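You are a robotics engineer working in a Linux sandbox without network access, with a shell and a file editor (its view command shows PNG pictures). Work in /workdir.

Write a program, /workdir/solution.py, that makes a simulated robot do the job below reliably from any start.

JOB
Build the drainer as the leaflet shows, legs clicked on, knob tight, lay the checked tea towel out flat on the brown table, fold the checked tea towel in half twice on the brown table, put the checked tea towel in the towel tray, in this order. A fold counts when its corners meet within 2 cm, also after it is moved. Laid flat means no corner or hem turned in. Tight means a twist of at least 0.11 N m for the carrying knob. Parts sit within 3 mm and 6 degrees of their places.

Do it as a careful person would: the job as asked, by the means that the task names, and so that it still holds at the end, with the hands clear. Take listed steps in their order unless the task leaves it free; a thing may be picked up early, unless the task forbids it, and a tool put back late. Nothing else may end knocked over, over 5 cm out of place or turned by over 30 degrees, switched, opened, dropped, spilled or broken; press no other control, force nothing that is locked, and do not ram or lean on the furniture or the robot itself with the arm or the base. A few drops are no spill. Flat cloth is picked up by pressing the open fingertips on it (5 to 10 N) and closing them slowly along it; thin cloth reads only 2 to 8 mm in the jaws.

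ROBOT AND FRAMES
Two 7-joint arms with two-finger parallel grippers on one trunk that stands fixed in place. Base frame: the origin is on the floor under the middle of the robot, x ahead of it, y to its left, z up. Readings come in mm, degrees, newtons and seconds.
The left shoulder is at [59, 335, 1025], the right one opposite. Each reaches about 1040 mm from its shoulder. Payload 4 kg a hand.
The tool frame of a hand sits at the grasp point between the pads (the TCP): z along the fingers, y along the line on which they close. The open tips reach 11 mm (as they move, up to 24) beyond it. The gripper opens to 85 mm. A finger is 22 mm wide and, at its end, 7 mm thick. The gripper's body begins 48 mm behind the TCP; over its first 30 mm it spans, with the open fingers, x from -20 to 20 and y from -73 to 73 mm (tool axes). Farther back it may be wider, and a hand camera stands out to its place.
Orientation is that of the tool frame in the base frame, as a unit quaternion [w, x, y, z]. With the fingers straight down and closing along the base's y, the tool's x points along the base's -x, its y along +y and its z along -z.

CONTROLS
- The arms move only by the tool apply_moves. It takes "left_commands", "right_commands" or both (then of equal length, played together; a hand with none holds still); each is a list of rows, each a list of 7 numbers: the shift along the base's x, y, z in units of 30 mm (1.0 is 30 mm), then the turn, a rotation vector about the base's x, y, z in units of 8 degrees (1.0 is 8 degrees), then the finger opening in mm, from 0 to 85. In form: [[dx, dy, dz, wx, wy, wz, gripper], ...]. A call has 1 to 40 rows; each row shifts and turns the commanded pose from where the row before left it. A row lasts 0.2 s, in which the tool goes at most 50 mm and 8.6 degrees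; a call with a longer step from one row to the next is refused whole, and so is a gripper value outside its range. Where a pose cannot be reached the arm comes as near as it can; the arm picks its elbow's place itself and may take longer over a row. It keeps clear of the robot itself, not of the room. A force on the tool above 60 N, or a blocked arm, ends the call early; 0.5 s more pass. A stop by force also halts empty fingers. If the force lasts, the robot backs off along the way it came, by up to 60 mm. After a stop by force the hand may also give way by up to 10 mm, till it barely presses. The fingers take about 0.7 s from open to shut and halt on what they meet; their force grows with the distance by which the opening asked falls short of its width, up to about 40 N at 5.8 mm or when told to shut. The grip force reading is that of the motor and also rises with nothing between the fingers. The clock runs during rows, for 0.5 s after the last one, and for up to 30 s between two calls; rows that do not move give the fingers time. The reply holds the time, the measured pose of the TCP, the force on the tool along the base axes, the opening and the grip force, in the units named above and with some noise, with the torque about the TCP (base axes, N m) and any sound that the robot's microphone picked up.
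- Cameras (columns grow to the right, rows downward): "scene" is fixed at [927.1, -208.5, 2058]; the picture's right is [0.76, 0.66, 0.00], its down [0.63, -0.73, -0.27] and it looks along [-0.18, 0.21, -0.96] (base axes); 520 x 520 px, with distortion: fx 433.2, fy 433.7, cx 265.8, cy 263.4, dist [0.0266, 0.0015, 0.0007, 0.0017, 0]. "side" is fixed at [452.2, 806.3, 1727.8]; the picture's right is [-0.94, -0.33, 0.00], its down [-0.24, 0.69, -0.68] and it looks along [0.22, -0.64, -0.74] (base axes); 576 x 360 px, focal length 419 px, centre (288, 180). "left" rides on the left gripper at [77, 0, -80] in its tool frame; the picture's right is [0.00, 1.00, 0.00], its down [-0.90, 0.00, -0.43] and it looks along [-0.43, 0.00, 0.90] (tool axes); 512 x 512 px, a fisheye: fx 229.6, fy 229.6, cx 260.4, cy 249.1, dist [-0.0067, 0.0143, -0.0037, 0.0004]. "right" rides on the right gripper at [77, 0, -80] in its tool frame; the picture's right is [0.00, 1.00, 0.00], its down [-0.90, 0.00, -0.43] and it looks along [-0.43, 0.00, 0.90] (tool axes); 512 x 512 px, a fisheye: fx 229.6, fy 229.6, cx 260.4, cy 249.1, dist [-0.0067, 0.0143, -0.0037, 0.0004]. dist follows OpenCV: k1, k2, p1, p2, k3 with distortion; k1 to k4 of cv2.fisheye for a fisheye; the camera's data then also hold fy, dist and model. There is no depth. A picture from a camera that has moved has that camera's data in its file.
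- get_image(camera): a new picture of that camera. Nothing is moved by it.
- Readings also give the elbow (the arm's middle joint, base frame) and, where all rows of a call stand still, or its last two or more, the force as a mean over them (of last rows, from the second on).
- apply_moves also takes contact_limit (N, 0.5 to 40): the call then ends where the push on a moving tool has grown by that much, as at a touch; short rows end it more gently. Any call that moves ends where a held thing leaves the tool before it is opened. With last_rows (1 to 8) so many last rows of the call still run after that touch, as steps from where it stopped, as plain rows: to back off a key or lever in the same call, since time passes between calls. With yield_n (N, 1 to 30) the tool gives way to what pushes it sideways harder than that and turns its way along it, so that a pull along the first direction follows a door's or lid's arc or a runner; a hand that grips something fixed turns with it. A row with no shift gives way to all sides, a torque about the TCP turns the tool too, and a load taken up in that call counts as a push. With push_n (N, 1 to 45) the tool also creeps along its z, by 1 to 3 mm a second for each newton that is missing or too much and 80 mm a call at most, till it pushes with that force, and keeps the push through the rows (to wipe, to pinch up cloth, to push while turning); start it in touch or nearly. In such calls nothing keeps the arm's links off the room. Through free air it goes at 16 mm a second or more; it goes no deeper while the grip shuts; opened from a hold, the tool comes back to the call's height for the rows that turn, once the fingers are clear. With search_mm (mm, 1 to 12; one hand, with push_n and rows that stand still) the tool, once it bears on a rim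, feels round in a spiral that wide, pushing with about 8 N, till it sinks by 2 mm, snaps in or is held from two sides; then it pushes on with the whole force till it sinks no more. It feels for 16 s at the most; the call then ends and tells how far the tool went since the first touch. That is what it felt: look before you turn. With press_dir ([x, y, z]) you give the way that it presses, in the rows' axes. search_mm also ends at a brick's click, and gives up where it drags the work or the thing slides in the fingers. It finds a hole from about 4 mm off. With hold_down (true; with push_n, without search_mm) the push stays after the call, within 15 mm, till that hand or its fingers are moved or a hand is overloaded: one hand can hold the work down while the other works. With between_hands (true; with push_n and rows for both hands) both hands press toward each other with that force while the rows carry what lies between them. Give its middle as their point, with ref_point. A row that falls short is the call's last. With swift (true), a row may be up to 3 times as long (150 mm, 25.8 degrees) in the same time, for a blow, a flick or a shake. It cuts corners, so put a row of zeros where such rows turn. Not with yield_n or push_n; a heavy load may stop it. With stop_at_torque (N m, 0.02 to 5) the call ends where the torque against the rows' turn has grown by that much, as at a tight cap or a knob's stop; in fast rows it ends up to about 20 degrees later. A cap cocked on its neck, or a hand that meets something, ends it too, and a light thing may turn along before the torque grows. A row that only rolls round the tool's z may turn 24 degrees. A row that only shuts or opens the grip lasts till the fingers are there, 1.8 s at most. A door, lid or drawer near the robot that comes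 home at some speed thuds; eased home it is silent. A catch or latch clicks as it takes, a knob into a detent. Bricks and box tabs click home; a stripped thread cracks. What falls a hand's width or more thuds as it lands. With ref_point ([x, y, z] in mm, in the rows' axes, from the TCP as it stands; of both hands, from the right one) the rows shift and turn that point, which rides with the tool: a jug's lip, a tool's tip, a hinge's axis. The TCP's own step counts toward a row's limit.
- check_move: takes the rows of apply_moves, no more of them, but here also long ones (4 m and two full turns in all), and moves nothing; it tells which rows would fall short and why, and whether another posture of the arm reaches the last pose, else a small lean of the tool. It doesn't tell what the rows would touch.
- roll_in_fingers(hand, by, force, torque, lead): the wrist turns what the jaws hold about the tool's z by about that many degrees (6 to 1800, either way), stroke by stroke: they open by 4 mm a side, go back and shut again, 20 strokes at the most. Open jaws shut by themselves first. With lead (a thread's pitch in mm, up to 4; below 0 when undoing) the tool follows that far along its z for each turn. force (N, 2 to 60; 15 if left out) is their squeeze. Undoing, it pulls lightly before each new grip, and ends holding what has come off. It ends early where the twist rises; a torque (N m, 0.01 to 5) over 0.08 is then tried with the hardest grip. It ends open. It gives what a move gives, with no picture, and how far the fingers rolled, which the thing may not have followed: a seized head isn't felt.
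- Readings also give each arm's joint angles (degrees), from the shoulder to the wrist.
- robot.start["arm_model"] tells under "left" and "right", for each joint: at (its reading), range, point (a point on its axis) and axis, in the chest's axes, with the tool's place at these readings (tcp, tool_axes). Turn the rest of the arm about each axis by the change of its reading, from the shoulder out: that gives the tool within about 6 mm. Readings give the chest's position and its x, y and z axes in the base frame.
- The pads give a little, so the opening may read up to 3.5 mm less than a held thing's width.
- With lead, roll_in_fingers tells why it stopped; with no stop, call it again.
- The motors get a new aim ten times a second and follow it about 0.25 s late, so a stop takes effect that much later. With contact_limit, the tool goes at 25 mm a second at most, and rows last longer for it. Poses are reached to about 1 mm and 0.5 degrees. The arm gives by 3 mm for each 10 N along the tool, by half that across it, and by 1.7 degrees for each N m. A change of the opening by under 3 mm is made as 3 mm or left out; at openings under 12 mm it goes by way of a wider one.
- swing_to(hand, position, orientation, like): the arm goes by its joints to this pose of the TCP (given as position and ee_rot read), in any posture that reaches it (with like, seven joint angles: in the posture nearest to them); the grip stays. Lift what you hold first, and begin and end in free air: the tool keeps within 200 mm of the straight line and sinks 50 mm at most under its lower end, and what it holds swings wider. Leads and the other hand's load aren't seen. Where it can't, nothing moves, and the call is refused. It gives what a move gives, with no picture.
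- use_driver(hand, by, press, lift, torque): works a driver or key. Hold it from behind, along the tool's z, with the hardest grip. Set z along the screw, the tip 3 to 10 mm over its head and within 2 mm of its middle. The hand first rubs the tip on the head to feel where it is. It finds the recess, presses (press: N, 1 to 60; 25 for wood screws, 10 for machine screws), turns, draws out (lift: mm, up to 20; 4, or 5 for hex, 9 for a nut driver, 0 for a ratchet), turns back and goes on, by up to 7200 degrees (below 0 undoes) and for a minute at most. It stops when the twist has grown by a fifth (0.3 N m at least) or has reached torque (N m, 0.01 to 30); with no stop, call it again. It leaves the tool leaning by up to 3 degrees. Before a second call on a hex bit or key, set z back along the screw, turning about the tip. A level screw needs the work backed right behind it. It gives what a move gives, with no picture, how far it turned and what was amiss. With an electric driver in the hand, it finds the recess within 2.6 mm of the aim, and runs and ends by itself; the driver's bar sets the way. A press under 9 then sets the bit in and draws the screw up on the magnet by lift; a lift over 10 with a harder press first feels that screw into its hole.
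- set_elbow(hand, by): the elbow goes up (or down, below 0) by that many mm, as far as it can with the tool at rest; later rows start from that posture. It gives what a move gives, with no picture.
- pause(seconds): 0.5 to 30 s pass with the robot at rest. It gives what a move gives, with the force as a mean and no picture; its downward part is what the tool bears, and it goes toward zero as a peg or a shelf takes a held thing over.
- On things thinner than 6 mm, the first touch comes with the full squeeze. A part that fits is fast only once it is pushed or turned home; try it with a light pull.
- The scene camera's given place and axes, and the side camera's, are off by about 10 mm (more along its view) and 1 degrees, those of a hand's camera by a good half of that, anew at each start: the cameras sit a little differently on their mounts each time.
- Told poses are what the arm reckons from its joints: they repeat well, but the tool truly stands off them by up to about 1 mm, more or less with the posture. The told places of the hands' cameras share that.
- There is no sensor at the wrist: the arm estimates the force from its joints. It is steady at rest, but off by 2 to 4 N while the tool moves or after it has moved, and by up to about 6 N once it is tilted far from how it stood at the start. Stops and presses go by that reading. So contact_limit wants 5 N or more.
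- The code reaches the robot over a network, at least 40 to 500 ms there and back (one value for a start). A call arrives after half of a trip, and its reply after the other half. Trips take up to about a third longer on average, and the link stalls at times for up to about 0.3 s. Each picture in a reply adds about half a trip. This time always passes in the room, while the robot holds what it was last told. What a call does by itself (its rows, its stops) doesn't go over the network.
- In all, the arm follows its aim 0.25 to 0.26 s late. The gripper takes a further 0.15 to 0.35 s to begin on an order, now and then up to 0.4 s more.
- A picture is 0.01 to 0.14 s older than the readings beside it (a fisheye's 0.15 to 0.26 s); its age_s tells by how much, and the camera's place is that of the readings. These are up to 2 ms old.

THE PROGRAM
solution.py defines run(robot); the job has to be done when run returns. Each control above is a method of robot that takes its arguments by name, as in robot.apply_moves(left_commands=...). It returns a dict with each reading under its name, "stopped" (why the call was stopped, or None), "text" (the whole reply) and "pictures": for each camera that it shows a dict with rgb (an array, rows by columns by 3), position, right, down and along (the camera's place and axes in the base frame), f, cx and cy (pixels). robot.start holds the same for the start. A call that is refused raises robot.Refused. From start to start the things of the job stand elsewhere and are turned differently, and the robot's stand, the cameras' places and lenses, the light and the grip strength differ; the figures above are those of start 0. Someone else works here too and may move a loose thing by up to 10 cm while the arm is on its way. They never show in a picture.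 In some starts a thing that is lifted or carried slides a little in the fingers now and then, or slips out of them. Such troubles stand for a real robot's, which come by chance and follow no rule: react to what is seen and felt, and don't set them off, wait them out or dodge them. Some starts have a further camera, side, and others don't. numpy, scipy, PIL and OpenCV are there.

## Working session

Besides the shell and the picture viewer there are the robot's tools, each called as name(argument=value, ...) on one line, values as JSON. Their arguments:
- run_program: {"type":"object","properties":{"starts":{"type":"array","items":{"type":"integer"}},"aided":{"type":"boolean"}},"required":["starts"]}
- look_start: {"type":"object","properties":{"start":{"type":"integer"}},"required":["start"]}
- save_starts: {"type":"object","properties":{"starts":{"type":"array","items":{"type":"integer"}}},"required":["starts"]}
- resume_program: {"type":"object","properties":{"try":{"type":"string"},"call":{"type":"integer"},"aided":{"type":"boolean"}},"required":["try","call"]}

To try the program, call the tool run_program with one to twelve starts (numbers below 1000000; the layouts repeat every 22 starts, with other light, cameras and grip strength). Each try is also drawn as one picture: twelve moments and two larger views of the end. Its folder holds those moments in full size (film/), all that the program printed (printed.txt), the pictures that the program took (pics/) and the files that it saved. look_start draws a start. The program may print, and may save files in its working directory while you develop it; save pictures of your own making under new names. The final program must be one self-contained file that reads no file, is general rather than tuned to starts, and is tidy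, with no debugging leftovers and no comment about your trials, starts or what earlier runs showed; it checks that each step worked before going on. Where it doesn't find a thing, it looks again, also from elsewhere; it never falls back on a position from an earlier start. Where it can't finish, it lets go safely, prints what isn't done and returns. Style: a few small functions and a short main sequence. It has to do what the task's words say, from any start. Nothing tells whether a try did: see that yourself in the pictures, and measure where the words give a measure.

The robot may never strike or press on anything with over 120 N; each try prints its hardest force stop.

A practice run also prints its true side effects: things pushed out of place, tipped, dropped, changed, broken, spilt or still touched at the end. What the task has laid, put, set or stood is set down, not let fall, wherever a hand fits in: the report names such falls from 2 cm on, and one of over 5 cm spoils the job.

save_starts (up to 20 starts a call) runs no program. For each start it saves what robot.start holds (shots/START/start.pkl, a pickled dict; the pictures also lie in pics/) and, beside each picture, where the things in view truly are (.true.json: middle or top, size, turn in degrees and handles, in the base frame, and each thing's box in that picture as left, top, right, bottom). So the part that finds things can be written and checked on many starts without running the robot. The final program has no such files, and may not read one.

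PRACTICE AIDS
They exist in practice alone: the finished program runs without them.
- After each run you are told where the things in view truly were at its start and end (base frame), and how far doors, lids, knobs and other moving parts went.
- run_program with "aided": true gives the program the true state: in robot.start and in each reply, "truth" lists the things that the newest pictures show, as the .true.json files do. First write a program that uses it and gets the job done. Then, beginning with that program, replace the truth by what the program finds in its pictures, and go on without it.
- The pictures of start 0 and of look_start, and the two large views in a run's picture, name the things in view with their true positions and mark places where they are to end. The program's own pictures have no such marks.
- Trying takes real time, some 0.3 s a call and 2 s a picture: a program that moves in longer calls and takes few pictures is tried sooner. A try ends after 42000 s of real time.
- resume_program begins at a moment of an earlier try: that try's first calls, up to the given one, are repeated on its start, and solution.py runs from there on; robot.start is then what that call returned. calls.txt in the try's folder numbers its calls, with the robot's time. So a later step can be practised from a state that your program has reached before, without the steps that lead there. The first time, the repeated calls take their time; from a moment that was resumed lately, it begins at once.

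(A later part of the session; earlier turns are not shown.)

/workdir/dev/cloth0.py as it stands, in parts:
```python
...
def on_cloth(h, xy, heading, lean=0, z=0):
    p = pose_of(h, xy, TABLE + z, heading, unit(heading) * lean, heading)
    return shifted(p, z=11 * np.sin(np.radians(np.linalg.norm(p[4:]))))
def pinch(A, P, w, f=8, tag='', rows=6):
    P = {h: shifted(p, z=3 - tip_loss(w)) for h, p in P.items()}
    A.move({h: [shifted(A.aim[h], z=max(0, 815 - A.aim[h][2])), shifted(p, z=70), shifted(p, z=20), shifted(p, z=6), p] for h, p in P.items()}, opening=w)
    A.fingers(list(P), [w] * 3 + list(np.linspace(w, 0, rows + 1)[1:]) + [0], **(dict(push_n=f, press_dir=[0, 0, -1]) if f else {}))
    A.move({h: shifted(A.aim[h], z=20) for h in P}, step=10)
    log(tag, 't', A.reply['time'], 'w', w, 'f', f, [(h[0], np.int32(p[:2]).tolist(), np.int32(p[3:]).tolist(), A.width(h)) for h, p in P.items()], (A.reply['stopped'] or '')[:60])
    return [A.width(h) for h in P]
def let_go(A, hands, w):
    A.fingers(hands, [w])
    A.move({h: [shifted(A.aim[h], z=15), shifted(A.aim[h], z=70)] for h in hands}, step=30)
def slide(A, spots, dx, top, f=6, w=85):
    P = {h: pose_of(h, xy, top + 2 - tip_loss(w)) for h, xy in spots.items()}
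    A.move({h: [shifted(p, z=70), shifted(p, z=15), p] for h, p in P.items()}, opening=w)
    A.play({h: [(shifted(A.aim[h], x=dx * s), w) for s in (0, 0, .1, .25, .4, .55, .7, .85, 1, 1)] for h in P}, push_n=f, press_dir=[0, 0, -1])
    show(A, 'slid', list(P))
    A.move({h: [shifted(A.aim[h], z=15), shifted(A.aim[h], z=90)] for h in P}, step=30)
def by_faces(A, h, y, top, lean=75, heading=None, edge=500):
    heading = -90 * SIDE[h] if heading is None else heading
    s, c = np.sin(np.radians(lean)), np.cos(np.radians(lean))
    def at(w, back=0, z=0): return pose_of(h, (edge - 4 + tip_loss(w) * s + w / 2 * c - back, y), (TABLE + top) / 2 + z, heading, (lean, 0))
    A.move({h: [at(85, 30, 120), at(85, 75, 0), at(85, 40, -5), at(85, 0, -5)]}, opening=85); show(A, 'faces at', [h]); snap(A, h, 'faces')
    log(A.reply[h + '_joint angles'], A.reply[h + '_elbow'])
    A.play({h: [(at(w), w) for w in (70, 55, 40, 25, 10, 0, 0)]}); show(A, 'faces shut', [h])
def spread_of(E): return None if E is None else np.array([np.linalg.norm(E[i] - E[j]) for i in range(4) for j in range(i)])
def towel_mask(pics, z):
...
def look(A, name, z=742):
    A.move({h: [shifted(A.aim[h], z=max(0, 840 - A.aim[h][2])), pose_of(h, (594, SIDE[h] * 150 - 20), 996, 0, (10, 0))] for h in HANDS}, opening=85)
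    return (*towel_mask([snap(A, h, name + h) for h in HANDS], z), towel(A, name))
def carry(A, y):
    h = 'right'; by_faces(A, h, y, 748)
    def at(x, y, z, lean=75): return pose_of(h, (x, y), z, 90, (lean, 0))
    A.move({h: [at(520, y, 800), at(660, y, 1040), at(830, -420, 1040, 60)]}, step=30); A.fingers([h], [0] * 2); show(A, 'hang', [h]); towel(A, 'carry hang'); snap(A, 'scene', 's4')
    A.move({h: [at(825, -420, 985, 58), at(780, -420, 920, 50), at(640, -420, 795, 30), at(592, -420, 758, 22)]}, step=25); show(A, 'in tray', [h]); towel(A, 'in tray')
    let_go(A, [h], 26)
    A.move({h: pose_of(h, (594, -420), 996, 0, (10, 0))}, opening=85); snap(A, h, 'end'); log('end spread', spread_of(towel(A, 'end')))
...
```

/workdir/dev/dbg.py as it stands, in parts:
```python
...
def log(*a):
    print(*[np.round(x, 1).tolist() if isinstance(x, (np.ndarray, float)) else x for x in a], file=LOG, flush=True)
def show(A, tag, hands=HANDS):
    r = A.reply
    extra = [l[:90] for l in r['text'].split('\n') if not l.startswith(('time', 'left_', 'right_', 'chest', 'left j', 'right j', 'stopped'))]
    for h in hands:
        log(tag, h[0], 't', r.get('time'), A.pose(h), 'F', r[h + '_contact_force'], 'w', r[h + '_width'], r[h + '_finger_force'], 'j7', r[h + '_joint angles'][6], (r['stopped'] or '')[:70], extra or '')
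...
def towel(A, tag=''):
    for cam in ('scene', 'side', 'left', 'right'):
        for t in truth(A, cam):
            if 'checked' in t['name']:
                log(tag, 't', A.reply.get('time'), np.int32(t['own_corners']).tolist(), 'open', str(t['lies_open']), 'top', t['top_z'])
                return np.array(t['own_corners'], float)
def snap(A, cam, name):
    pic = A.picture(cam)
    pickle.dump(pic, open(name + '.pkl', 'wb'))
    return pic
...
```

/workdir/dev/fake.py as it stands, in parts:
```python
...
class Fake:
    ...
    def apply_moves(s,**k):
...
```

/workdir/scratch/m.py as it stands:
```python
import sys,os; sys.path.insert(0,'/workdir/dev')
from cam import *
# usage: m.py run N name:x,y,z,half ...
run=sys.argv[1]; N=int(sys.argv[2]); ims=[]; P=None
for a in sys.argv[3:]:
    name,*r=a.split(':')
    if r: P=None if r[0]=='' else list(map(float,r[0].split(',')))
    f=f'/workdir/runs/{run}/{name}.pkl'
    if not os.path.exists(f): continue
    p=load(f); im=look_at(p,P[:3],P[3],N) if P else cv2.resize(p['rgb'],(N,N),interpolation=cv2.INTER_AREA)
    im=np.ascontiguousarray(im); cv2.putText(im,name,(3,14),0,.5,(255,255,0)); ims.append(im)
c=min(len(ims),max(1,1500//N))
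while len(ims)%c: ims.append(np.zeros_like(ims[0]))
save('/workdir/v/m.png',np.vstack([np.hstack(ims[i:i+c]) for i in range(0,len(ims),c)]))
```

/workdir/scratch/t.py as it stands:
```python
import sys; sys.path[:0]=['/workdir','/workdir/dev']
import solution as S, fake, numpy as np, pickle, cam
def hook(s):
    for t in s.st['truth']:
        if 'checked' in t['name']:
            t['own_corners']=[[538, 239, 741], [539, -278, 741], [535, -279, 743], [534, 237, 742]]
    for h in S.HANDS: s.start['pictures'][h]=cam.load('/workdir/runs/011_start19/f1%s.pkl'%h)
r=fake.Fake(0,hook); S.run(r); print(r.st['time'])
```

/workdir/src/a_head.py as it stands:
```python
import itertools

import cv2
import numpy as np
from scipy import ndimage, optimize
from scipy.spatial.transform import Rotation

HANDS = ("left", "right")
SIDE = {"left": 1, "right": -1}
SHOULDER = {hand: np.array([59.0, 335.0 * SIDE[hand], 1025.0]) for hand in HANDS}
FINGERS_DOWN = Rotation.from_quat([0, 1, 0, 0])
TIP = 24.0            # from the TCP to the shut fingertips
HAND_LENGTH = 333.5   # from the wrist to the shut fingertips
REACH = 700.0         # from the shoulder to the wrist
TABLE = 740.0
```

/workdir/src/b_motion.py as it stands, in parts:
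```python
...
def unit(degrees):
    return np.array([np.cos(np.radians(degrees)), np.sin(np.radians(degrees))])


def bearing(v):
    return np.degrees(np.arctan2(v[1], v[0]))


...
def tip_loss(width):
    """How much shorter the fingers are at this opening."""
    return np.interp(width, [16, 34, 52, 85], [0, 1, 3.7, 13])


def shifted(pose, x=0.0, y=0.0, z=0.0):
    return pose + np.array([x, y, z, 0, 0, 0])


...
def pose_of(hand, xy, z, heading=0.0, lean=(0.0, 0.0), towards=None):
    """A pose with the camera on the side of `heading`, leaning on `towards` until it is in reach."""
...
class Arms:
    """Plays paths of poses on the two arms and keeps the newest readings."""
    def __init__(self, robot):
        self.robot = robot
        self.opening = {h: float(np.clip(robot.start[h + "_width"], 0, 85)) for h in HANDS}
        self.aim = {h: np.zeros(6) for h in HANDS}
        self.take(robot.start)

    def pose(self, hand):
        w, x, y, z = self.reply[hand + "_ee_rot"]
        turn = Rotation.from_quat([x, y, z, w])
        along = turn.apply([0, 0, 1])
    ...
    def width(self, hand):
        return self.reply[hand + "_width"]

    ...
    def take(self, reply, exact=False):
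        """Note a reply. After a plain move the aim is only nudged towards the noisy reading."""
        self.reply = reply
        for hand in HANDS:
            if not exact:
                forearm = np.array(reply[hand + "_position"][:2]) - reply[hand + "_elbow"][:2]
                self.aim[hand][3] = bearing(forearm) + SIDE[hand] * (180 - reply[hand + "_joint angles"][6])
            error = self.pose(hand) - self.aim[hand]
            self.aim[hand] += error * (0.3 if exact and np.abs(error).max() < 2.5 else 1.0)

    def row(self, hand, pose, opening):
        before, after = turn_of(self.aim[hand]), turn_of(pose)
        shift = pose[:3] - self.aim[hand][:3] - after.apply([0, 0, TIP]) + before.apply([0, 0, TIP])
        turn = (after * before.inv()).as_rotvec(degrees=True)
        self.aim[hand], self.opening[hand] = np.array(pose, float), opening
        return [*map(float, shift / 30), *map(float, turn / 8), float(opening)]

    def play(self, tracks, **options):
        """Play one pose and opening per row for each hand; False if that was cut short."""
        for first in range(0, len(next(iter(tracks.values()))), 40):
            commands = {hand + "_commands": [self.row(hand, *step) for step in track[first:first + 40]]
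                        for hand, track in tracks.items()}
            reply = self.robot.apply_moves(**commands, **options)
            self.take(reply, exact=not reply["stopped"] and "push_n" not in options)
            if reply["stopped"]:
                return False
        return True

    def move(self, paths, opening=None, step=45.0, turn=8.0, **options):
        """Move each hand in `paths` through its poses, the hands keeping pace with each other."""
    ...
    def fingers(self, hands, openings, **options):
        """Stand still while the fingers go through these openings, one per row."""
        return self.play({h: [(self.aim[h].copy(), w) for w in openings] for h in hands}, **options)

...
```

View /workdir/v/m.png

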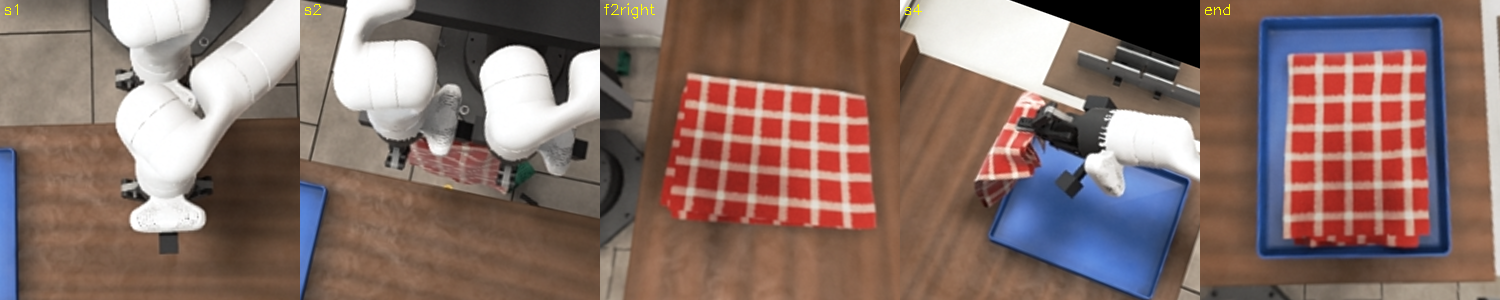

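```bash
cd /workdir; python3 - <<'E'
s=open('dev/cloth0.py').read()
a=s.index('def by_faces'); b=s.index('def spread_of')
s=s[:a]+'''def by_faces(A, h, y, top, lean=75, beta=0, edge=500):
    s, c = np.sin(np.radians(lean)), np.cos(np.radians(lean)); u = unit(beta); tip = np.array([edge - 4 - 11 * abs(u[1]), y])
    def at(w, back=0, z=0): return pose_of(h, tip + u * (tip_loss(w) * s + w / 2 * c - back), (TABLE + top) / 2 + z, beta + 90, u * lean)
    A.move({h: [at(85, 30, 120), at(85, 85, 0), at(85, 40, -5), at(85, 0, -5)]}, opening=85); show(A, 'faces at', [h])
    log(A.reply[h + '_joint angles'], A.reply[h + '_elbow'])
    A.play({h: [(at(w), w) for w in (70, 55, 40, 25, 10, 0, 0)]}); show(A, 'faces shut', [h])
'''+s[b:]
a=s.index('def carry'); 
s=s[:a]+'''def carry(A, y, beta=45, end=-36):
    h = 'right'; by_faces(A, h, y, 748, beta=beta); snap(A, 'scene', 's3'); y = A.aim[h][1]
    def at(xy, z, lean, b): return pose_of(h, xy, z, b + 90, unit(b) * lean)
    D = np.array([588, -345]); u = unit(-36)
    A.move({h: [at((520, y + 20), 800, 72, beta), at((640, y + 90), 1000, 55, beta), at((700, -150), 1090, 50, 20), at(D + u * 270, 1090, 50, end)]}, step=30)
    A.fingers([h], [0] * 2); show(A, 'hang', [h]); towel(A, 'carry hang'); snap(A, 'scene', 's4')
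    A.move({h: [at(D + u * 265, 1040, 50, end), at(D + u * 215, 965, 45, end), at(D + u * 50, 795, 30, end), at(D, 758, 24, end)]}, step=25); show(A, 'in tray', [h]); towel(A, 'in tray')
    let_go(A, [h], 26)
    A.move({h: pose_of(h, (594, -420), 996, 0, (10, 0))}, opening=85); snap(A, h, 'end'); log('end spread', spread_of(towel(A, 'end')))
def fold_two(A, y, far, delta=17, wa=36):
    pinch(A, {'left': on_cloth('left', (far - 14, y), 0, 0, 1)}, wa, tag='A'); towel(A, 'A')
    by_faces(A, 'right', y - delta, 744)
    span = A.aim['left'][0] - A.aim['right'][0] - 2
    def at(x, y, z, lean=70): return {'right': pose_of('right', (x, y - delta), z, 90, (lean, 0)), 'left': pose_of('left', (x + span, y), z - 3, 0, (0, 0), 0)}
    def through(*way, **k): A.move({h: [p[h] for p in way] for h in HANDS}, **k); show(A, 'through')
    through(at(520, y, 800), at(545, y, 1030), at(545, -140, 1030), step=30); A.fingers(HANDS, [0] * 2); towel(A, 'hang')
    through(at(545, -115, 985), at(545, 65, 805), at(545, 115, 768), at(545, 135, 758), step=25); towel(A, 'laid'); snap(A, 'scene', 's2')
    A.play({'left': [(A.aim['left'].copy(), 18)], 'right': [(A.aim['right'].copy(), 16)]})
    back = shifted(A.aim['right'], x=-50, z=4)
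    A.move({'left': [shifted(A.aim['left'], z=15), shifted(A.aim['left'], z=70)], 'right': [back, shifted(back, z=80)]}, step=25)
'''
open('dev/cloth0.py','w').write(s)
E
cat > dev/exp4.py <<'E'
def run(robot):
    A = Arms(robot); y = -22; hem, far = 528.5, 714.5
    slide(A, {h: (hem + 52, y + SIDE[h] * 130) for h in HANDS}, 473 - hem, 744, 8); C = towel(A, 'slid')
    A.move({'right': pose_of('right', (490, -130), 880, 90, (50, 0))})
    fold_two(A, C[:, 1].mean(), far + 475 - hem)
    XY, mask, C = look(A, 'f2', 746); log('fold2 spread', spread_of(C))
    A.move({'left': pose_of('left', (520, 380), 1010, 0, (10, 0))})
    hem, y = C[:, :2].mean(0)
    slide(A, {'right': (hem + 75, y + 110)}, 467 - hem, 748, 8); C = towel(A, 'slid'); log('slid spread', spread_of(C))
    carry(A, C[:, 1].mean() + 32)
E
cat src/a_head.py src/b_motion.py src/c_camera.py dev/dbg.py dev/cloth0.py dev/exp4.py > solution.py; sed -i "s/d<300/d<262/" dev/fake.py; cd scratch; sed -i 's/\[\[538, 239, 741\].*\]\]/[[538, 239, 741], [539, -278, 741], [535, -279, 743], [534, 237, 742]] if s.st["time"]<30 else [[525,-130,741]]*4/' t.py; python3 t.py
```

```text
  far right [484. -96. 868.] 250 t 50.8
  far right [ 481. -101.  869.] 236 t 50.8
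  far right [ 477. -105.  869.] 225 t 50.8
  far right [ 474. -110.  869.] 217 t 50.8
  far right [ 471. -114.  870.] 212 t 50.8
  far right [ 467. -119.  870.] 211 t 50.8
  far right [ 454. -132.  830.] 217 t 50.8
  far right [ 441. -145.  790.] 232 t 50.8
  far right [ 428. -158.  750.] 253 t 50.8
76.80000000000001
```

```bash
cd /workdir; python3 - <<'E'
s=open('dev/cloth0.py').read()
s=s.replace("def carry(A, y, beta=45, end=-36):","def carry(A, y, beta=0, end=-36):")
s=s.replace("at((520, y + 20), 800, 72, beta), at((640, y + 90), 1000, 55, beta), at((700, -150), 1090, 50, 20)","at((520, y), 800, 72, beta), at((640, y), 1000, 55, beta), at((700, -150), 1090, 50, -10)")
s+='''def twist(A, h, a, b, by, top, f=10, w=85):
    p = pose_of(h, a, top + 2 - tip_loss(w), -by / 2); q = p + np.array([*(b - a), 0, by, 0, 0])
    A.move({h: [shifted(p, z=70), shifted(p, z=15), p]}, opening=w); p = A.aim[h].copy()
    A.play({h: [(p + (q - p) * [1, 1, 0, 1, 0, 0] * s, w) for s in (0, 0, *np.linspace(.05, 1, 12), 1)]}, push_n=f, press_dir=[0, 0, -1]); show(A, 'twisted', [h])
    A.move({h: [shifted(A.aim[h], z=15), shifted(A.aim[h], z=90)]}, step=30)
'''
open('dev/cloth0.py','w').write(s)
s=open('dev/exp4.py').read()
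a=s.index("    hem, y = C[:, :2]")
s=s[:a]+'''    D = C[:, :2].mean(0); mid = XY[mask].mean(0); by = -bearing(mid - D); r = np.linalg.norm(mid - D); log('by', by, r)
    twist(A, 'right', D + (mid - D) * .8, np.array([460 + r * .8, -20]), by, 748); C = towel(A, 'twisted'); log('spread', spread_of(C)); snap(A, 'scene', 's3a')
    carry(A, C[:, 1].mean())
'''
open('dev/exp4.py','w').write(s)
E
cat src/a_head.py src/b_motion.py src/c_camera.py dev/dbg.py dev/cloth0.py dev/exp4.py > solution.py; cd scratch; python3 t.py
```

```text
  far right [ 477. -118.  869.] 257 t 51.8
  far right [ 472. -124.  870.] 249 t 51.8
  far right [ 466. -130.  870.] 244 t 51.8
  far right [ 448. -130.  830.] 252 t 51.8
76.80000000000003
```

resume_program(try="011_start19", call=61, aided=true)

```text
start 19: the program crashed; ended at 206 s after 31 calls; force stops 0; side effects: cd leg on the floor; cd cup on the floor; cd leg on the floor; cd cup on the floor; cd leg on the floor; cd cup on the floor; picture: runs/017_start19/film.png
truly, at the start (base frame, mm): drainer base middle [614.0, 406.0, 754.0], turned -84.0 degrees; hole plate middle [817.0, 376.0, 755.0], turned -84.0 degrees; cutlery cup middle [711.0, 206.0, 789.0], turned -69.0 degrees; cutlery cup middle [636.0, 123.0, 789.0], turned -75.0 degrees; cutlery cup middle [713.0, 98.0, 789.0], turned -90.0 degrees; cutlery cup middle [653.0, -121.0, 789.0], turned -111.0 degrees; marker ring middle [596.0, -49.0, 744.0], turned -72.0 degrees; drainer leg middle [593.0, 234.0, 773.0], turned -121.0 degrees; drainer leg middle [530.0, 199.0, 773.0], turned -105.0 degrees; drainer leg middle [565.0, 168.0, 773.0], turned -104.0 degrees; drainer leg middle [681.0, -3.0, 773.0], turned -67.0 degrees; carrying knob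 middle [599.0, 10.0, 773.0], turned -84.0 degrees; checked tea towel middle [820.0, -42.0, 759.0], its own corners [[788.0, -34.0, 741.0], [814.0, -189.0, 741.0], [760.0, 1.0, 767.0], [782.0, 147.0, 746.0]], 17% lying open; brown table top [810.0, -10.0, 740.0], turned -90.0 degrees; towel tray top [695.0, -420.0, 744.0], turned -90.0 degrees; towel tray middle [695.0, -420.0, 755.0], turned -90.0 degrees
truly, at the end (base frame, mm): drainer base middle [614.0, 406.0, 754.0], turned -84.0 degrees; hole plate middle [817.0, 376.0, 755.0], turned -84.0 degrees; cutlery cup middle [50.0, 542.0, 26.0], turned -177.0 degrees; cutlery cup middle [539.0, 229.0, 26.0], turned -46.0 degrees; cutlery cup middle [267.0, 597.0, 26.0], turned 176.0 degrees; cutlery cup middle [343.0, 74.0, 26.0], turned -132.0 degrees; marker ring middle [421.0, -115.0, 4.0], turned -12.0 degrees; drainer leg middle [466.0, 71.0, 8.0], turned 161.0 degrees; drainer leg middle [404.0, 126.0, 8.0], turned -24.0 degrees; drainer leg middle [465.0, 241.0, 8.0], turned -26.0 degrees; drainer leg middle [513.0, 16.0, 8.0], turned 137.0 degrees; carrying knob middle [435.0, -416.0, 13.0], turned 1.0 degrees; checked tea towel middle [603.0, -6.0, 744.0], its own corners [[473.0, -48.0, 718.0], [468.0, -12.0, 707.0], [461.0, -9.0, 711.0], [478.0, -23.0, 729.0]], 27% lying open; brown table top [810.0, -10.0, 740.0], turned -90.0 degrees; towel tray top [695.0, -420.0, 744.0], turned -90.0 degrees
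Traceback (most recent call last):
  File "solution.py", line 306, in run
    carry(A, C[:, 1].mean())
    ~~~~~^^^^^^^^^^^^^^^^^^^
  File "solution.py", line 273, in carry
    h = 'right'; by_faces(A, h, y, 748, beta=beta); snap(A, 'scene', 's3'); y = A.aim[h][1]
                 ~~~~~~~~^^^^^^^^^^^^^^^^^^^^^^^^^
  File "solution.py", line 261, in by_faces
    A.play({h: [(at(w), w) for w in (70, 55, 40, 25, 10, 0, 0)]}); show(A, 'faces shut', [h])
    ~~~~~~^^^^^^^^^^^^^^^^^^^^^^^^^^^^^^^^^^^^^^^^^^^^^^^^^^^^^^^
  File "solution.py", line 113, in play
    reply = self.robot.apply_moves(**commands, **options)
Refused: row 1 steps farther than a row can; nothing moved
```

```bash
cd /workdir; cat runs/017_start19/log.txt | cut -c1-170;  python3 scratch/m.py 017_start19 300 s2:600,0,760,250 f2right:620,0,745,200 s3:550,0,750,200 s4:800,-480,900,250 end:680,-420,750,200
```

```text
slid l t 149.8 [527.4, 107.4, 728.3, 180.1, 0.5, 0.0] F [1.0, -0.2, 8.8] w 85.5 2.1 j7 5.5  
slid r t 149.8 [527.9, -151.9, 728.8, -179.9, 0.5, 0.0] F [3.3, 0.9, 7.1] w 85.5 0.6 j7 13.9  
slid t 152.0 [[487, 235, 741], [483, -281, 740], [480, -280, 743], [482, 235, 743]] open 0.51 top 753.0
A t 162.9 w 36 f 8 [('l', [647, -22], [180, 0, 0], 3.1)] 
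A t 162.9 [[500, 228, 741], [496, -273, 741], [494, -272, 744], [495, 228, 743]] open 0.48 top 771.0
faces at r t 167.5 [518.8, -39.5, 738.1, -89.7, 74.8, 0.3] F [-0.7, 2.5, 0.9] w 85.3 0.0 j7 58.9  
[89.4, 81.5, 29.8, 121.2, -64.2, -51.9, 58.9] [71.1, 87.1, 1083.9]
faces shut r t 170.2 [496.3, -39.0, 743.3, -89.8, 74.9, -0.0] F [-2.5, 2.6, 3.6] w 2.9 8.2 j7 59.8  
through l t 173.8 [694.0, -139.5, 1027.4, 179.9, 37.3, 0.2] F [-3.7, -0.6, 0.3] w 3.1 41.5 j7 -34.1  
through r t 173.8 [545.5, -157.0, 1030.0, -90.0, 69.8, 0.1] F [1.6, 1.6, -0.7] w 2.9 8.6 j7 92.9  
hang t 174.8 [[547, -144, 779], [510, -164, 811], [504, -174, 820], [546, -137, 779]] open 0.06 top 1042.0
through l t 179.8 [694.3, 134.8, 755.7, 180.0, -0.1, -0.2] F [-1.1, 0.6, -0.1] w 3.1 41.7 j7 -1.3  
through r t 179.8 [545.3, 118.7, 757.9, -90.0, 69.9, 0.0] F [-1.6, 0.8, 1.2] w 2.9 8.5 j7 102.8  
laid t 179.8 [[551, -90, 741], [515, -93, 741], [511, -92, 744], [541, -83, 741]] open 0.26 top 772.0
f2 t 187.5 [[551, -90, 741], [515, -94, 741], [511, -92, 744], [541, -83, 741]] open 0.27 top 767.0
fold2 spread [36.2, 40.2, 5.4, 12.2, 28.2, 31.5]
by -50.7 139.3
twisted r t 195.8 [573.7, -16.3, 729.5, 154.8, 0.5, 0.5] F [1.0, 2.4, 10.9] w 86.3 3.0 j7 104.8  
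twisted t 197.1 [[473, -48, 718], [468, -12, 707], [461, -9, 711], [478, -23, 729]] open 0.27 top 766.0
spread [38.0, 41.4, 8.6, 27.8, 26.6, 28.4]
faces at r t 205.8 [507.2, -21.7, 853.1, -38.3, 58.8, -0.0] F [-0.7, 0.6, 0.0] w 85.3 0.1 j7 -175.4  ['right hand out of reach, approached as far as the arm can: row 27 (
[18.0, 77.9, -75.8, 124.3, -54.4, -117.4, -175.4] [453.2, -212.9, 1119.2]
```

View /workdir/v/m.png

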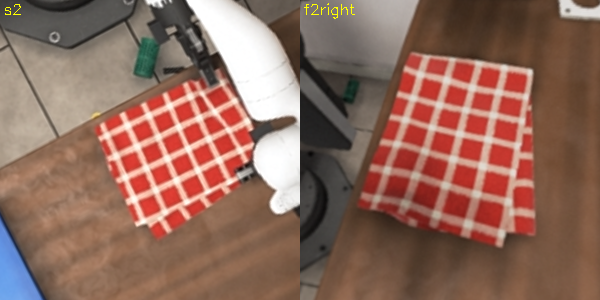

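```bash
cd /workdir; python3 - <<'E'
s=open('src/b_motion.py').read()
s=s.replace('''        self.aim = {h: np.zeros(6) for h in HANDS}
        self.take(robot.start)
''','''        self.aim = {h: np.zeros(6) for h in HANDS}
        for hand in HANDS:
            forearm = np.array(robot.start[hand + "_position"][:2]) - robot.start[hand + "_elbow"][:2]
            self.aim[hand][3] = bearing(forearm) + SIDE[hand] * (180 - robot.start[hand + "_joint angles"][6])
        self.take(robot.start)
''')
s=s.replace('''            if not exact:
                forearm = np.array(reply[hand + "_position"][:2]) - reply[hand + "_elbow"][:2]
                self.aim[hand][3] = bearing(forearm) + SIDE[hand] * (180 - reply[hand + "_joint angles"][6])
''','')
s=s.replace('''        for first in range(0, len(next(iter(tracks.values()))), 40):
            commands = {hand + "_commands": [self.row(hand, *step) for step in track[first:first + 40]]
                        for hand, track in tracks.items()}
            reply = self.robot.apply_moves(**commands, **options)
            self.take(reply, exact=not reply["stopped"] and "push_n" not in options)
''','''        for first in range(0, len(next(iter(tracks.values()))), 40):
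            yaws = {hand: self.aim[hand][3] for hand in tracks}
            commands = {hand + "_commands": [self.row(hand, *step) for step in track[first:first + 40]]
                        for hand, track in tracks.items()}
            reply = self.robot.apply_moves(**commands, **options)
            for hand in tracks if reply["stopped"] else ():
                self.aim[hand][3] = (self.aim[hand][3] + yaws[hand]) / 2
            self.take(reply, exact=not reply["stopped"] and "push_n" not in options)
''')
open('src/b_motion.py','w').write(s)
s=open('dev/cloth0.py').read()
s+='''def fold_kite(A, y):
    h = 'right'; by_faces(A, h, y, 744)
    def at(x, y, z, lean=70): return pose_of(h, (x, y), z, 90, (lean, 0))
    A.move({h: [at(520, y, 790, 75), at(600, y, 920, 80), at(650, y, 1100, 80), at(650, -130, 1100, 80)]}, step=30); A.fingers([h], [0] * 2); show(A, 'hang', [h]); towel(A, 'hang'); snap(A, 'left', 's0'); snap(A, 'scene', 's1')
    A.move({h: [at(650, -110, 1050, 78), at(650, 90, 850, 68), at(650, 160, 785, 60), at(650, 185, 764, 56)]}, step=25); towel(A, 'laid'); snap(A, 'scene', 's2')
    A.fingers([h], [16]); back = shifted(A.aim[h], x=-45, z=12)
    A.move({h: [back, shifted(back, z=80)]}, step=25)
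'''
open('dev/cloth0.py','w').write(s)
s=open('dev/exp4.py').read()
s=s.replace("A.move({'right': pose_of('right', (490, -130), 880, 90, (50, 0))})","A.move({'right': pose_of('right', (490, -130), 880, 90, (50, 0)), 'left': pose_of('left', (700, 330), 1000, -90, (0, -35))})")
s=s.replace("fold_two(A, C[:, 1].mean(), far + 475 - hem)","fold_kite(A, C[:, 1].mean())")
s=s.replace("log('fold2 spread', spread_of(C))","log('fold2 spread', spread_of(C)); log(A.reply['right_joint angles']); A.take(robot.set_elbow(hand='right', by=400)); log(A.reply['time'], A.reply['right_joint angles'], A.reply['text'][-200:])")
open('dev/exp4.py','w').write(s)
s=open('dev/fake.py').read()
s+="    def set_elbow(s,**k): return s.st\n"
open('dev/fake.py','w').write(s)
E
cat src/a_head.py src/b_motion.py src/c_camera.py dev/dbg.py dev/cloth0.py dev/exp4.py > solution.py; cd scratch; python3 t.py
```

```text
  far right [ 477. -118.  869.] 257 t 46.2
  far right [ 472. -124.  870.] 249 t 46.2
  far right [ 466. -130.  870.] 244 t 46.2
  far right [ 448. -130.  830.] 252 t 46.2
71.20000000000002
```

resume_program(try="011_start19", call=61, aided=true)

```text
start 19: the program ran to its end; ended at 220 s after 42 calls; force stops 0; side effects: cd leg on the floor; cd cup on the floor; cd leg on the floor; cd cup on the floor; cd leg on the floor; cd cup on the floor; picture: runs/018_start19/film.png
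truly, at the start (base frame, mm): drainer base middle [614.0, 406.0, 754.0], turned -84.0 degrees; hole plate middle [817.0, 376.0, 755.0], turned -84.0 degrees; cutlery cup middle [711.0, 206.0, 789.0], turned -69.0 degrees; cutlery cup middle [636.0, 123.0, 789.0], turned -75.0 degrees; cutlery cup middle [713.0, 98.0, 789.0], turned -90.0 degrees; cutlery cup middle [653.0, -121.0, 789.0], turned -111.0 degrees; marker ring middle [596.0, -49.0, 744.0], turned -72.0 degrees; drainer leg middle [593.0, 234.0, 773.0], turned -121.0 degrees; drainer leg middle [530.0, 199.0, 773.0], turned -105.0 degrees; drainer leg middle [565.0, 168.0, 773.0], turned -104.0 degrees; drainer leg middle [681.0, -3.0, 773.0], turned -67.0 degrees; carrying knob middle [599.0, 10.0, 773.0], turned -84.0 degrees; checked tea towel middle [820.0, -42.0, 759.0], its own corners [[788.0, -34.0, 741.0], [814.0, -189.0, 741.0], [760.0, 1.0, 767.0], [782.0, 147.0, 746.0]], 17% lying open; brown table top [810.0, -10.0, 740.0], turned -90.0 degrees; towel tray top [695.0, -420.0, 744.0], turned -90.0 degrees; towel tray middle [695.0, -420.0, 755.0], turned -90.0 degrees
truly, at the end (base frame, mm): drainer base middle [614.0, 406.0, 754.0], turned -84.0 degrees; hole plate middle [817.0, 376.0, 755.0], turned -84.0 degrees; cutlery cup middle [50.0, 542.0, 26.0], turned -177.0 degrees; cutlery cup middle [539.0, 229.0, 26.0], turned -46.0 degrees; cutlery cup middle [267.0, 597.0, 26.0], turned 176.0 degrees; cutlery cup middle [343.0, 74.0, 26.0], turned -132.0 degrees; marker ring middle [421.0, -115.0, 4.0], turned -12.0 degrees; drainer leg middle [466.0, 71.0, 8.0], turned 161.0 degrees; drainer leg middle [404.0, 126.0, 8.0], turned -24.0 degrees; drainer leg middle [465.0, 241.0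, 8.0], turned -26.0 degrees; drainer leg middle [513.0, 16.0, 8.0], turned 137.0 degrees; carrying knob middle [435.0, -416.0, 13.0], turned 1.0 degrees; checked tea towel middle [680.0, -406.0, 760.0], its own corners [[586.0, -323.0, 756.0], [553.0, -341.0, 746.0], [538.0, -327.0, 777.0], [669.0, -428.0, 745.0]], 20% lying open; brown table top [810.0, -10.0, 740.0], turned -90.0 degrees; towel tray top [695.0, -420.0, 744.0], turned -90.0 degrees; towel tray middle [695.0, -420.0, 755.0], turned -90.0 degrees
```

```bash
cd /workdir; cat runs/018_start19/log.txt | cut -c1-170;  python3 scratch/m.py 018_start19 250 s0:680,-130,940,220 s2:640,50,760,250 f2right:640,50,745,200 s3:550,0,750,200 s4:800,-480,900,250 end:680,-420,750,200
```

```text
slid l t 149.8 [527.4, 107.4, 728.3, 180.1, 0.5, 0.0] F [1.0, -0.2, 8.8] w 85.5 2.1 j7 5.5  
slid r t 149.8 [527.9, -151.9, 728.8, -179.9, 0.5, 0.0] F [3.3, 0.9, 7.1] w 85.5 0.6 j7 13.9  
slid t 152.0 [[487, 235, 741], [483, -281, 740], [480, -280, 743], [482, 235, 743]] open 0.51 top 753.0
faces at r t 159.8 [518.9, -21.9, 738.0, -90.1, 74.9, -0.2] F [-2.0, 1.2, 0.4] w 85.3 0.0 j7 64.4  
[89.2, 80.2, 28.5, 118.3, -67.8, -51.5, 64.4] [72.0, 85.0, 1094.0]
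faces shut r t 161.8 [495.2, -22.7, 743.4, -89.9, 75.0, 0.2] F [-0.1, 1.8, 3.6] w 2.3 41.6 j7 64.2  
hang r t 167.9 [650.2, -129.6, 1099.9, -89.9, 80.0, -0.2] F [-1.2, 2.8, 1.2] w 2.3 41.7 j7 90.7  
hang t 167.9 [[603, -112, 863], [596, -101, 867], [592, -101, 874], [606, -102, 882]] open 0.1 top 1107.0
laid t 173.2 [[579, 19, 741], [552, -43, 741], [551, -40, 744], [583, 31, 741]] open 0.24 top 783.0
f2 t 181.6 [[577, 16, 741], [552, -47, 741], [551, -45, 744], [580, 30, 741]] open 0.24 top 780.0
fold2 spread [67.8, 66.4, 3.7, 14.3, 81.9, 80.5]
[-2.9, 32.7, -37.8, 74.5, -154.5, -71.1, 144.5]
183.8 [13.5, 28.2, -8.2, 75.3, -172.1, -67.5, 157.2] ight_elbow: [254.1, -288.9, 1396.0]
right hand out of reach, approached as far as the arm can: row 1
chest position: [0.1, -0.0, 1024.8]
chest axes: [[1.0, 0.0, 0.0], [0.0, 1.0, 0.0], [0.0, 0.0, 1.0]]
by -34.4 111.0
twisted r t 191.7 [551.1, -17.2, 731.3, -197.2, 0.8, 0.8] F [2.6, 2.2, 9.6] w 85.5 0.3 j7 108.1  
twisted t 193.1 [[492, -14, 740], [476, -53, 693], [473, -54, 697], [501, 6, 741]] open 0.24 top 774.0
spread [63.1, 61.7, 5.1, 22.0, 80.1, 79.5]
faces at r t 198.5 [520.5, -28.6, 738.6, -90.4, 75.2, -0.5] F [-0.5, 2.7, 1.5] w 85.3 0.0 j7 77.1  
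[65.7, 75.6, 0.5, 118.1, -63.3, -80.6, 77.1] [232.0, 38.7, 1129.9]
faces shut r t 200.5 [496.4, -28.3, 744.8, -89.9, 75.1, -0.0] F [-0.7, 1.8, 1.3] w 4.7 39.8 j7 75.8  
hang r t 210.0 [806.8, -503.2, 1090.2, -126.2, 40.5, -29.4] F [1.8, 2.0, -1.9] w 4.4 42.4 j7 83.1  
carry hang t 210.0 [[808, -489, 1094], [786, -501, 1085], [773, -492, 1117], [727, -503, 747]] open 0.09 top 1117.0
in tray r t 214.8 [588.1, -345.1, 758.3, -126.0, 19.6, -14.3] F [0.4, 0.5, 2.4] w 4.4 41.7 j7 90.6  
in tray t 214.8 [[591, -332, 766], [563, -342, 766], [566, -343, 797], [669, -428, 745]] open 0.2 top 797.0
end t 219.5 [[586, -323, 756], [553, -341, 746], [538, -327, 777], [669, -428, 745]] open 0.2 top 791.0
end spread [38.9, 52.5, 37.2, 134.3, 145.0, 168.5]
```

View /workdir/v/m.png

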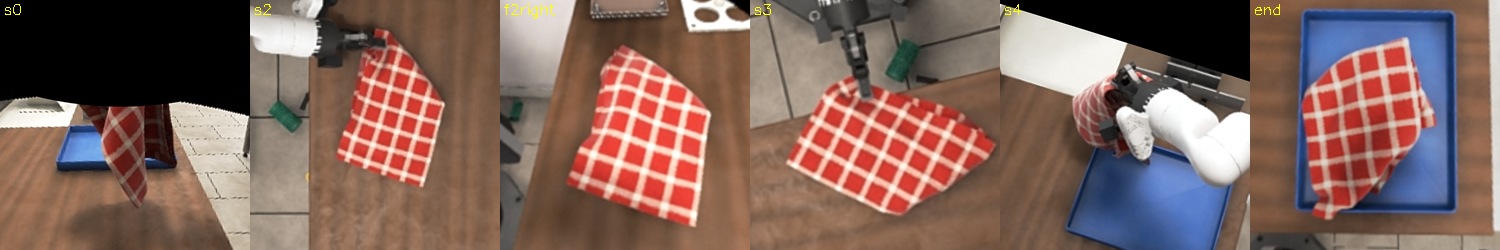

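```bash
cd /workdir
python3 - <<'E'
s=open('dev/cloth0.py').read()
a=s.index('def carry'); b=s.index('def twist')
s=s[:a]+'''def carry(A, y, end=33):
    h = 'right'; by_faces(A, h, y, 748); snap(A, 'scene', 's3')
    def at(xy, z, lean, b): return pose_of(h, xy, z, b + 90, unit(b) * lean)
    D = np.array([590, -488]); u = unit(end)
    A.move({h: [at((520, y), 800, 68, 0), at((600, y), 950, 45, 0), at((700, -150), 1090, 40, 15), at(D + u * 260, 1090, 45, end)]}, step=30)
    A.fingers([h], [0] * 2); show(A, 'hang', [h]); towel(A, 'carry hang'); snap(A, 'scene', 's4')
    A.move({h: [at(D + u * 255, 1035, 45, end), at(D + u * 205, 960, 42, end), at(D + u * 50, 795, 30, end), at(D, 758, 24, end)]}, step=25); show(A, 'in tray', [h]); towel(A, 'in tray')
    let_go(A, [h], 26)
    A.move({h: pose_of(h, (594, -420), 996, 0, (10, 0))}, opening=85); snap(A, h, 'end'); log('end spread', spread_of(towel(A, 'end')))
def gather(A, h, p, w, f, tag):
    p = shifted(p, z=5 - tip_loss(w))
    A.move({h: [shifted(p, z=8), p]}, opening=w)
    A.fingers([h], [w] * 2 + list(np.linspace(w, 0, 9)[1:]) + [0], push_n=f, press_dir=[0, 0, -1])
    log(tag, w, f, 'width', A.width(h), A.reply[h + '_finger_force']); towel(A, tag); snap(A, h, tag)
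def fold_two(A, mid, head, stages, f, sweep=40, y=-60):
    h = 'right'; p = on_cloth(h, mid, head)
    A.move({'left': pose_of('left', (470, 380), 1010, 0, (10, 0)), h: shifted(p, z=60)}, opening=stages[0])
    for k, w in enumerate(stages):
        if k: A.play({h: [(shifted(A.aim[h], z=z), o) for z, o in ((8, 0), (8, 20), (8, w))]})
        gather(A, h, p, w, f, 'g%d' % k)
    def at(x, y, z, head=90): return pose_of(h, (x, y), z, head, towards=0)
    A.move({h: [at(*mid, 880, head), at(*mid, 1020, head)]}, step=30); towel(A, 'f2 hang'); log('w', A.width(h))
    A.move({h: at(460, y, 1020)}, step=30, turn=6); A.fingers([h], [0] * 2); towel(A, 'f2 hang')
    A.move({h: [at(460, y, 870), at(530, y, 800), at(715, y, 765), at(735, y, 753)]}, step=25); towel(A, 'laid')
    A.fingers([h], [22]); p = A.aim[h]
    A.move({h: [shifted(p, z=18), shifted(p, x=sweep, z=26), shifted(p, x=sweep, z=70)]}, step=15)
'''+s[b:s.index('def fold_kite')]
open('dev/cloth0.py','w').write(s)
E
cat > dev/exp4.py <<'E'
def run(robot):
    A = Arms(robot)
    fold_two(A, np.array([622, -22.5]), 0, (50, 70), 12)
    XY, mask, C = look(A, 'f2', 746); log('fold2 spread', spread_of(C))
    A.move({'left': pose_of('left', (520, 380), 1010, 0, (10, 0))})
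    D = C[:, :2].mean(0); a = D + [90, 80]
    twist(A, 'right', a, a + [470, -100] - D, 0, 748); C = towel(A, 'slid'); log('spread', spread_of(C))
    carry(A, C[:, 1].mean() + 24)
E
cat src/a_head.py src/b_motion.py src/c_camera.py dev/dbg.py dev/cloth0.py dev/exp4.py > solution.py; cd scratch; python3 t.py
```

```text
  far right [772. -60. 803.] 734 t 29.2
  far right [772. -60. 817.] 736 t 29.2
  far right [772. -60. 832.] 738 t 29.2
  far right [772. -60. 847.] 741 t 29.2
  far right [772. -60. 864.] 744 t 31.6
  far right [757. -69. 877.] 728 t 31.6
69.80000000000001
```

resume_program(try="011_start19", call=61, aided=true)

```text
start 19: the program ran to its end; ended at 229 s after 42 calls; force stops 0; side effects: cd leg on the floor; cd cup on the floor; cd leg on the floor; cd cup on the floor; cd leg on the floor; cd cup on the floor; picture: runs/019_start19/film.png
truly, at the start (base frame, mm): drainer base middle [614.0, 406.0, 754.0], turned -84.0 degrees; hole plate middle [817.0, 376.0, 755.0], turned -84.0 degrees; cutlery cup middle [711.0, 206.0, 789.0], turned -69.0 degrees; cutlery cup middle [636.0, 123.0, 789.0], turned -75.0 degrees; cutlery cup middle [713.0, 98.0, 789.0], turned -90.0 degrees; cutlery cup middle [653.0, -121.0, 789.0], turned -111.0 degrees; marker ring middle [596.0, -49.0, 744.0], turned -72.0 degrees; drainer leg middle [593.0, 234.0, 773.0], turned -121.0 degrees; drainer leg middle [530.0, 199.0, 773.0], turned -105.0 degrees; drainer leg middle [565.0, 168.0, 773.0], turned -104.0 degrees; drainer leg middle [681.0, -3.0, 773.0], turned -67.0 degrees; carrying knob middle [599.0, 10.0, 773.0], turned -84.0 degrees; checked tea towel middle [820.0, -42.0, 759.0], its own corners [[788.0, -34.0, 741.0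], [814.0, -189.0, 741.0], [760.0, 1.0, 767.0], [782.0, 147.0, 746.0]], 17% lying open; brown table top [810.0, -10.0, 740.0], turned -90.0 degrees; towel tray top [695.0, -420.0, 744.0], turned -90.0 degrees; towel tray middle [695.0, -420.0, 755.0], turned -90.0 degrees
truly, at the end (base frame, mm): drainer base middle [614.0, 406.0, 754.0], turned -84.0 degrees; hole plate middle [817.0, 376.0, 755.0], turned -84.0 degrees; cutlery cup middle [50.0, 542.0, 26.0], turned -177.0 degrees; cutlery cup middle [539.0, 229.0, 26.0], turned -46.0 degrees; cutlery cup middle [267.0, 597.0, 26.0], turned 176.0 degrees; cutlery cup middle [343.0, 74.0, 26.0], turned -132.0 degrees; marker ring middle [421.0, -115.0, 4.0], turned -12.0 degrees; drainer leg middle [466.0, 71.0, 8.0], turned 161.0 degrees; drainer leg middle [404.0, 126.0, 8.0], turned -24.0 degrees; drainer leg middle [465.0, 241.0, 8.0], turned -26.0 degrees; drainer leg middle [513.0, 16.0, 8.0], turned 137.0 degrees; carrying knob middle [435.0, -416.0, 13.0], turned 1.0 degrees; checked tea towel middle [661.0, -402.0, 755.0], its own corners [[566.0, -521.0, 748.0], [563.0, -516.0, 747.0], [575.0, -524.0, 745.0], [572.0, -520.0, 750.0]], 23% lying open; brown table top [810.0, -10.0, 740.0], turned -90.0 degrees; towel tray top [695.0, -420.0, 744.0], turned -90.0 degrees; towel tray middle [695.0, -420.0, 755.0], turned -90.0 degrees
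```

```bash
cd /workdir; cat runs/019_start19/log.txt | cut -c1-170;  python3 scratch/m.py 019_start19 250 g0:632,-22,755,70 g1 f2right:640,-60,745,200 s3:550,-40,750,200 s4:800,-380,900,250 end:680,-420,750,200
```

```text
g0 50 12 width 6.0 4.7
g0 t 158.0 [[544, 222, 741], [537, -262, 741], [535, -260, 744], [539, 222, 743]] open 0.47 top 768.0
g1 70 12 width 5.7 5.8
g1 t 171.3 [[546, 206, 741], [537, -243, 741], [535, -241, 744], [540, 206, 743]] open 0.44 top 778.0
f2 hang t 174.9 [[582, -13, 769], [578, -25, 769], [562, -19, 777], [578, -3, 772]] open 0.06 top 1041.0
w 5.2
f2 hang t 179.7 [[442, -103, 780], [452, -107, 780], [445, -122, 790], [431, -107, 784]] open 0.06 top 1049.0
laid t 184.4 [[512, -152, 743], [511, -147, 742], [522, -156, 741], [513, -155, 746]] open 0.23 top 782.0
f2 t 192.1 [[512, -152, 743], [511, -147, 742], [522, -156, 741], [513, -155, 746]] open 0.25 top 759.0
fold2 spread [5.2, 11.0, 14.2, 4.4, 9.2, 10.3]
twisted r t 201.0 [563.6, -22.6, 729.9, -180.3, 0.3, -0.3] F [3.1, -3.1, 10.0] w 86.1 2.4 j7 8.4  
slid t 202.3 [[473, -104, 735], [472, -99, 734], [483, -108, 737], [473, -107, 739]] open 0.25 top 756.0
spread [5.2, 11.0, 14.5, 5.0, 9.5, 10.2]
faces at r t 208.2 [519.8, -80.7, 738.4, -90.6, 74.8, -0.5] F [-1.3, 1.4, 1.7] w 85.3 0.1 j7 49.7  
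[87.6, 83.8, 30.0, 126.5, -58.7, -55.4, 49.7] [83.9, 88.1, 1067.0]
faces shut r t 210.2 [496.3, -80.3, 745.1, -90.2, 75.1, 0.0] F [-1.6, 2.8, 4.7] w 3.9 41.4 j7 49.1  
hang r t 216.7 [808.4, -346.6, 1089.0, -57.2, 37.9, 24.2] F [-1.0, -0.2, 2.1] w 3.9 42.1 j7 158.4  
carry hang t 216.7 [[805, -376, 1108], [802, -373, 1106], [812, -379, 1095], [808, -378, 1108]] open 0.09 top 1109.0
in tray r t 221.5 [590.8, -487.5, 759.0, -57.2, 20.7, 13.1] F [1.3, -0.3, 5.9] w 4.4 42.1 j7 163.7  
in tray t 221.5 [[594, -513, 784], [590, -510, 783], [588, -517, 767], [597, -514, 783]] open 0.22 top 788.0
end t 228.5 [[566, -521, 748], [563, -516, 747], [575, -524, 745], [572, -520, 750]] open 0.23 top 790.0
end spread [5.9, 9.9, 14.6, 6.4, 10.3, 7.1]
```

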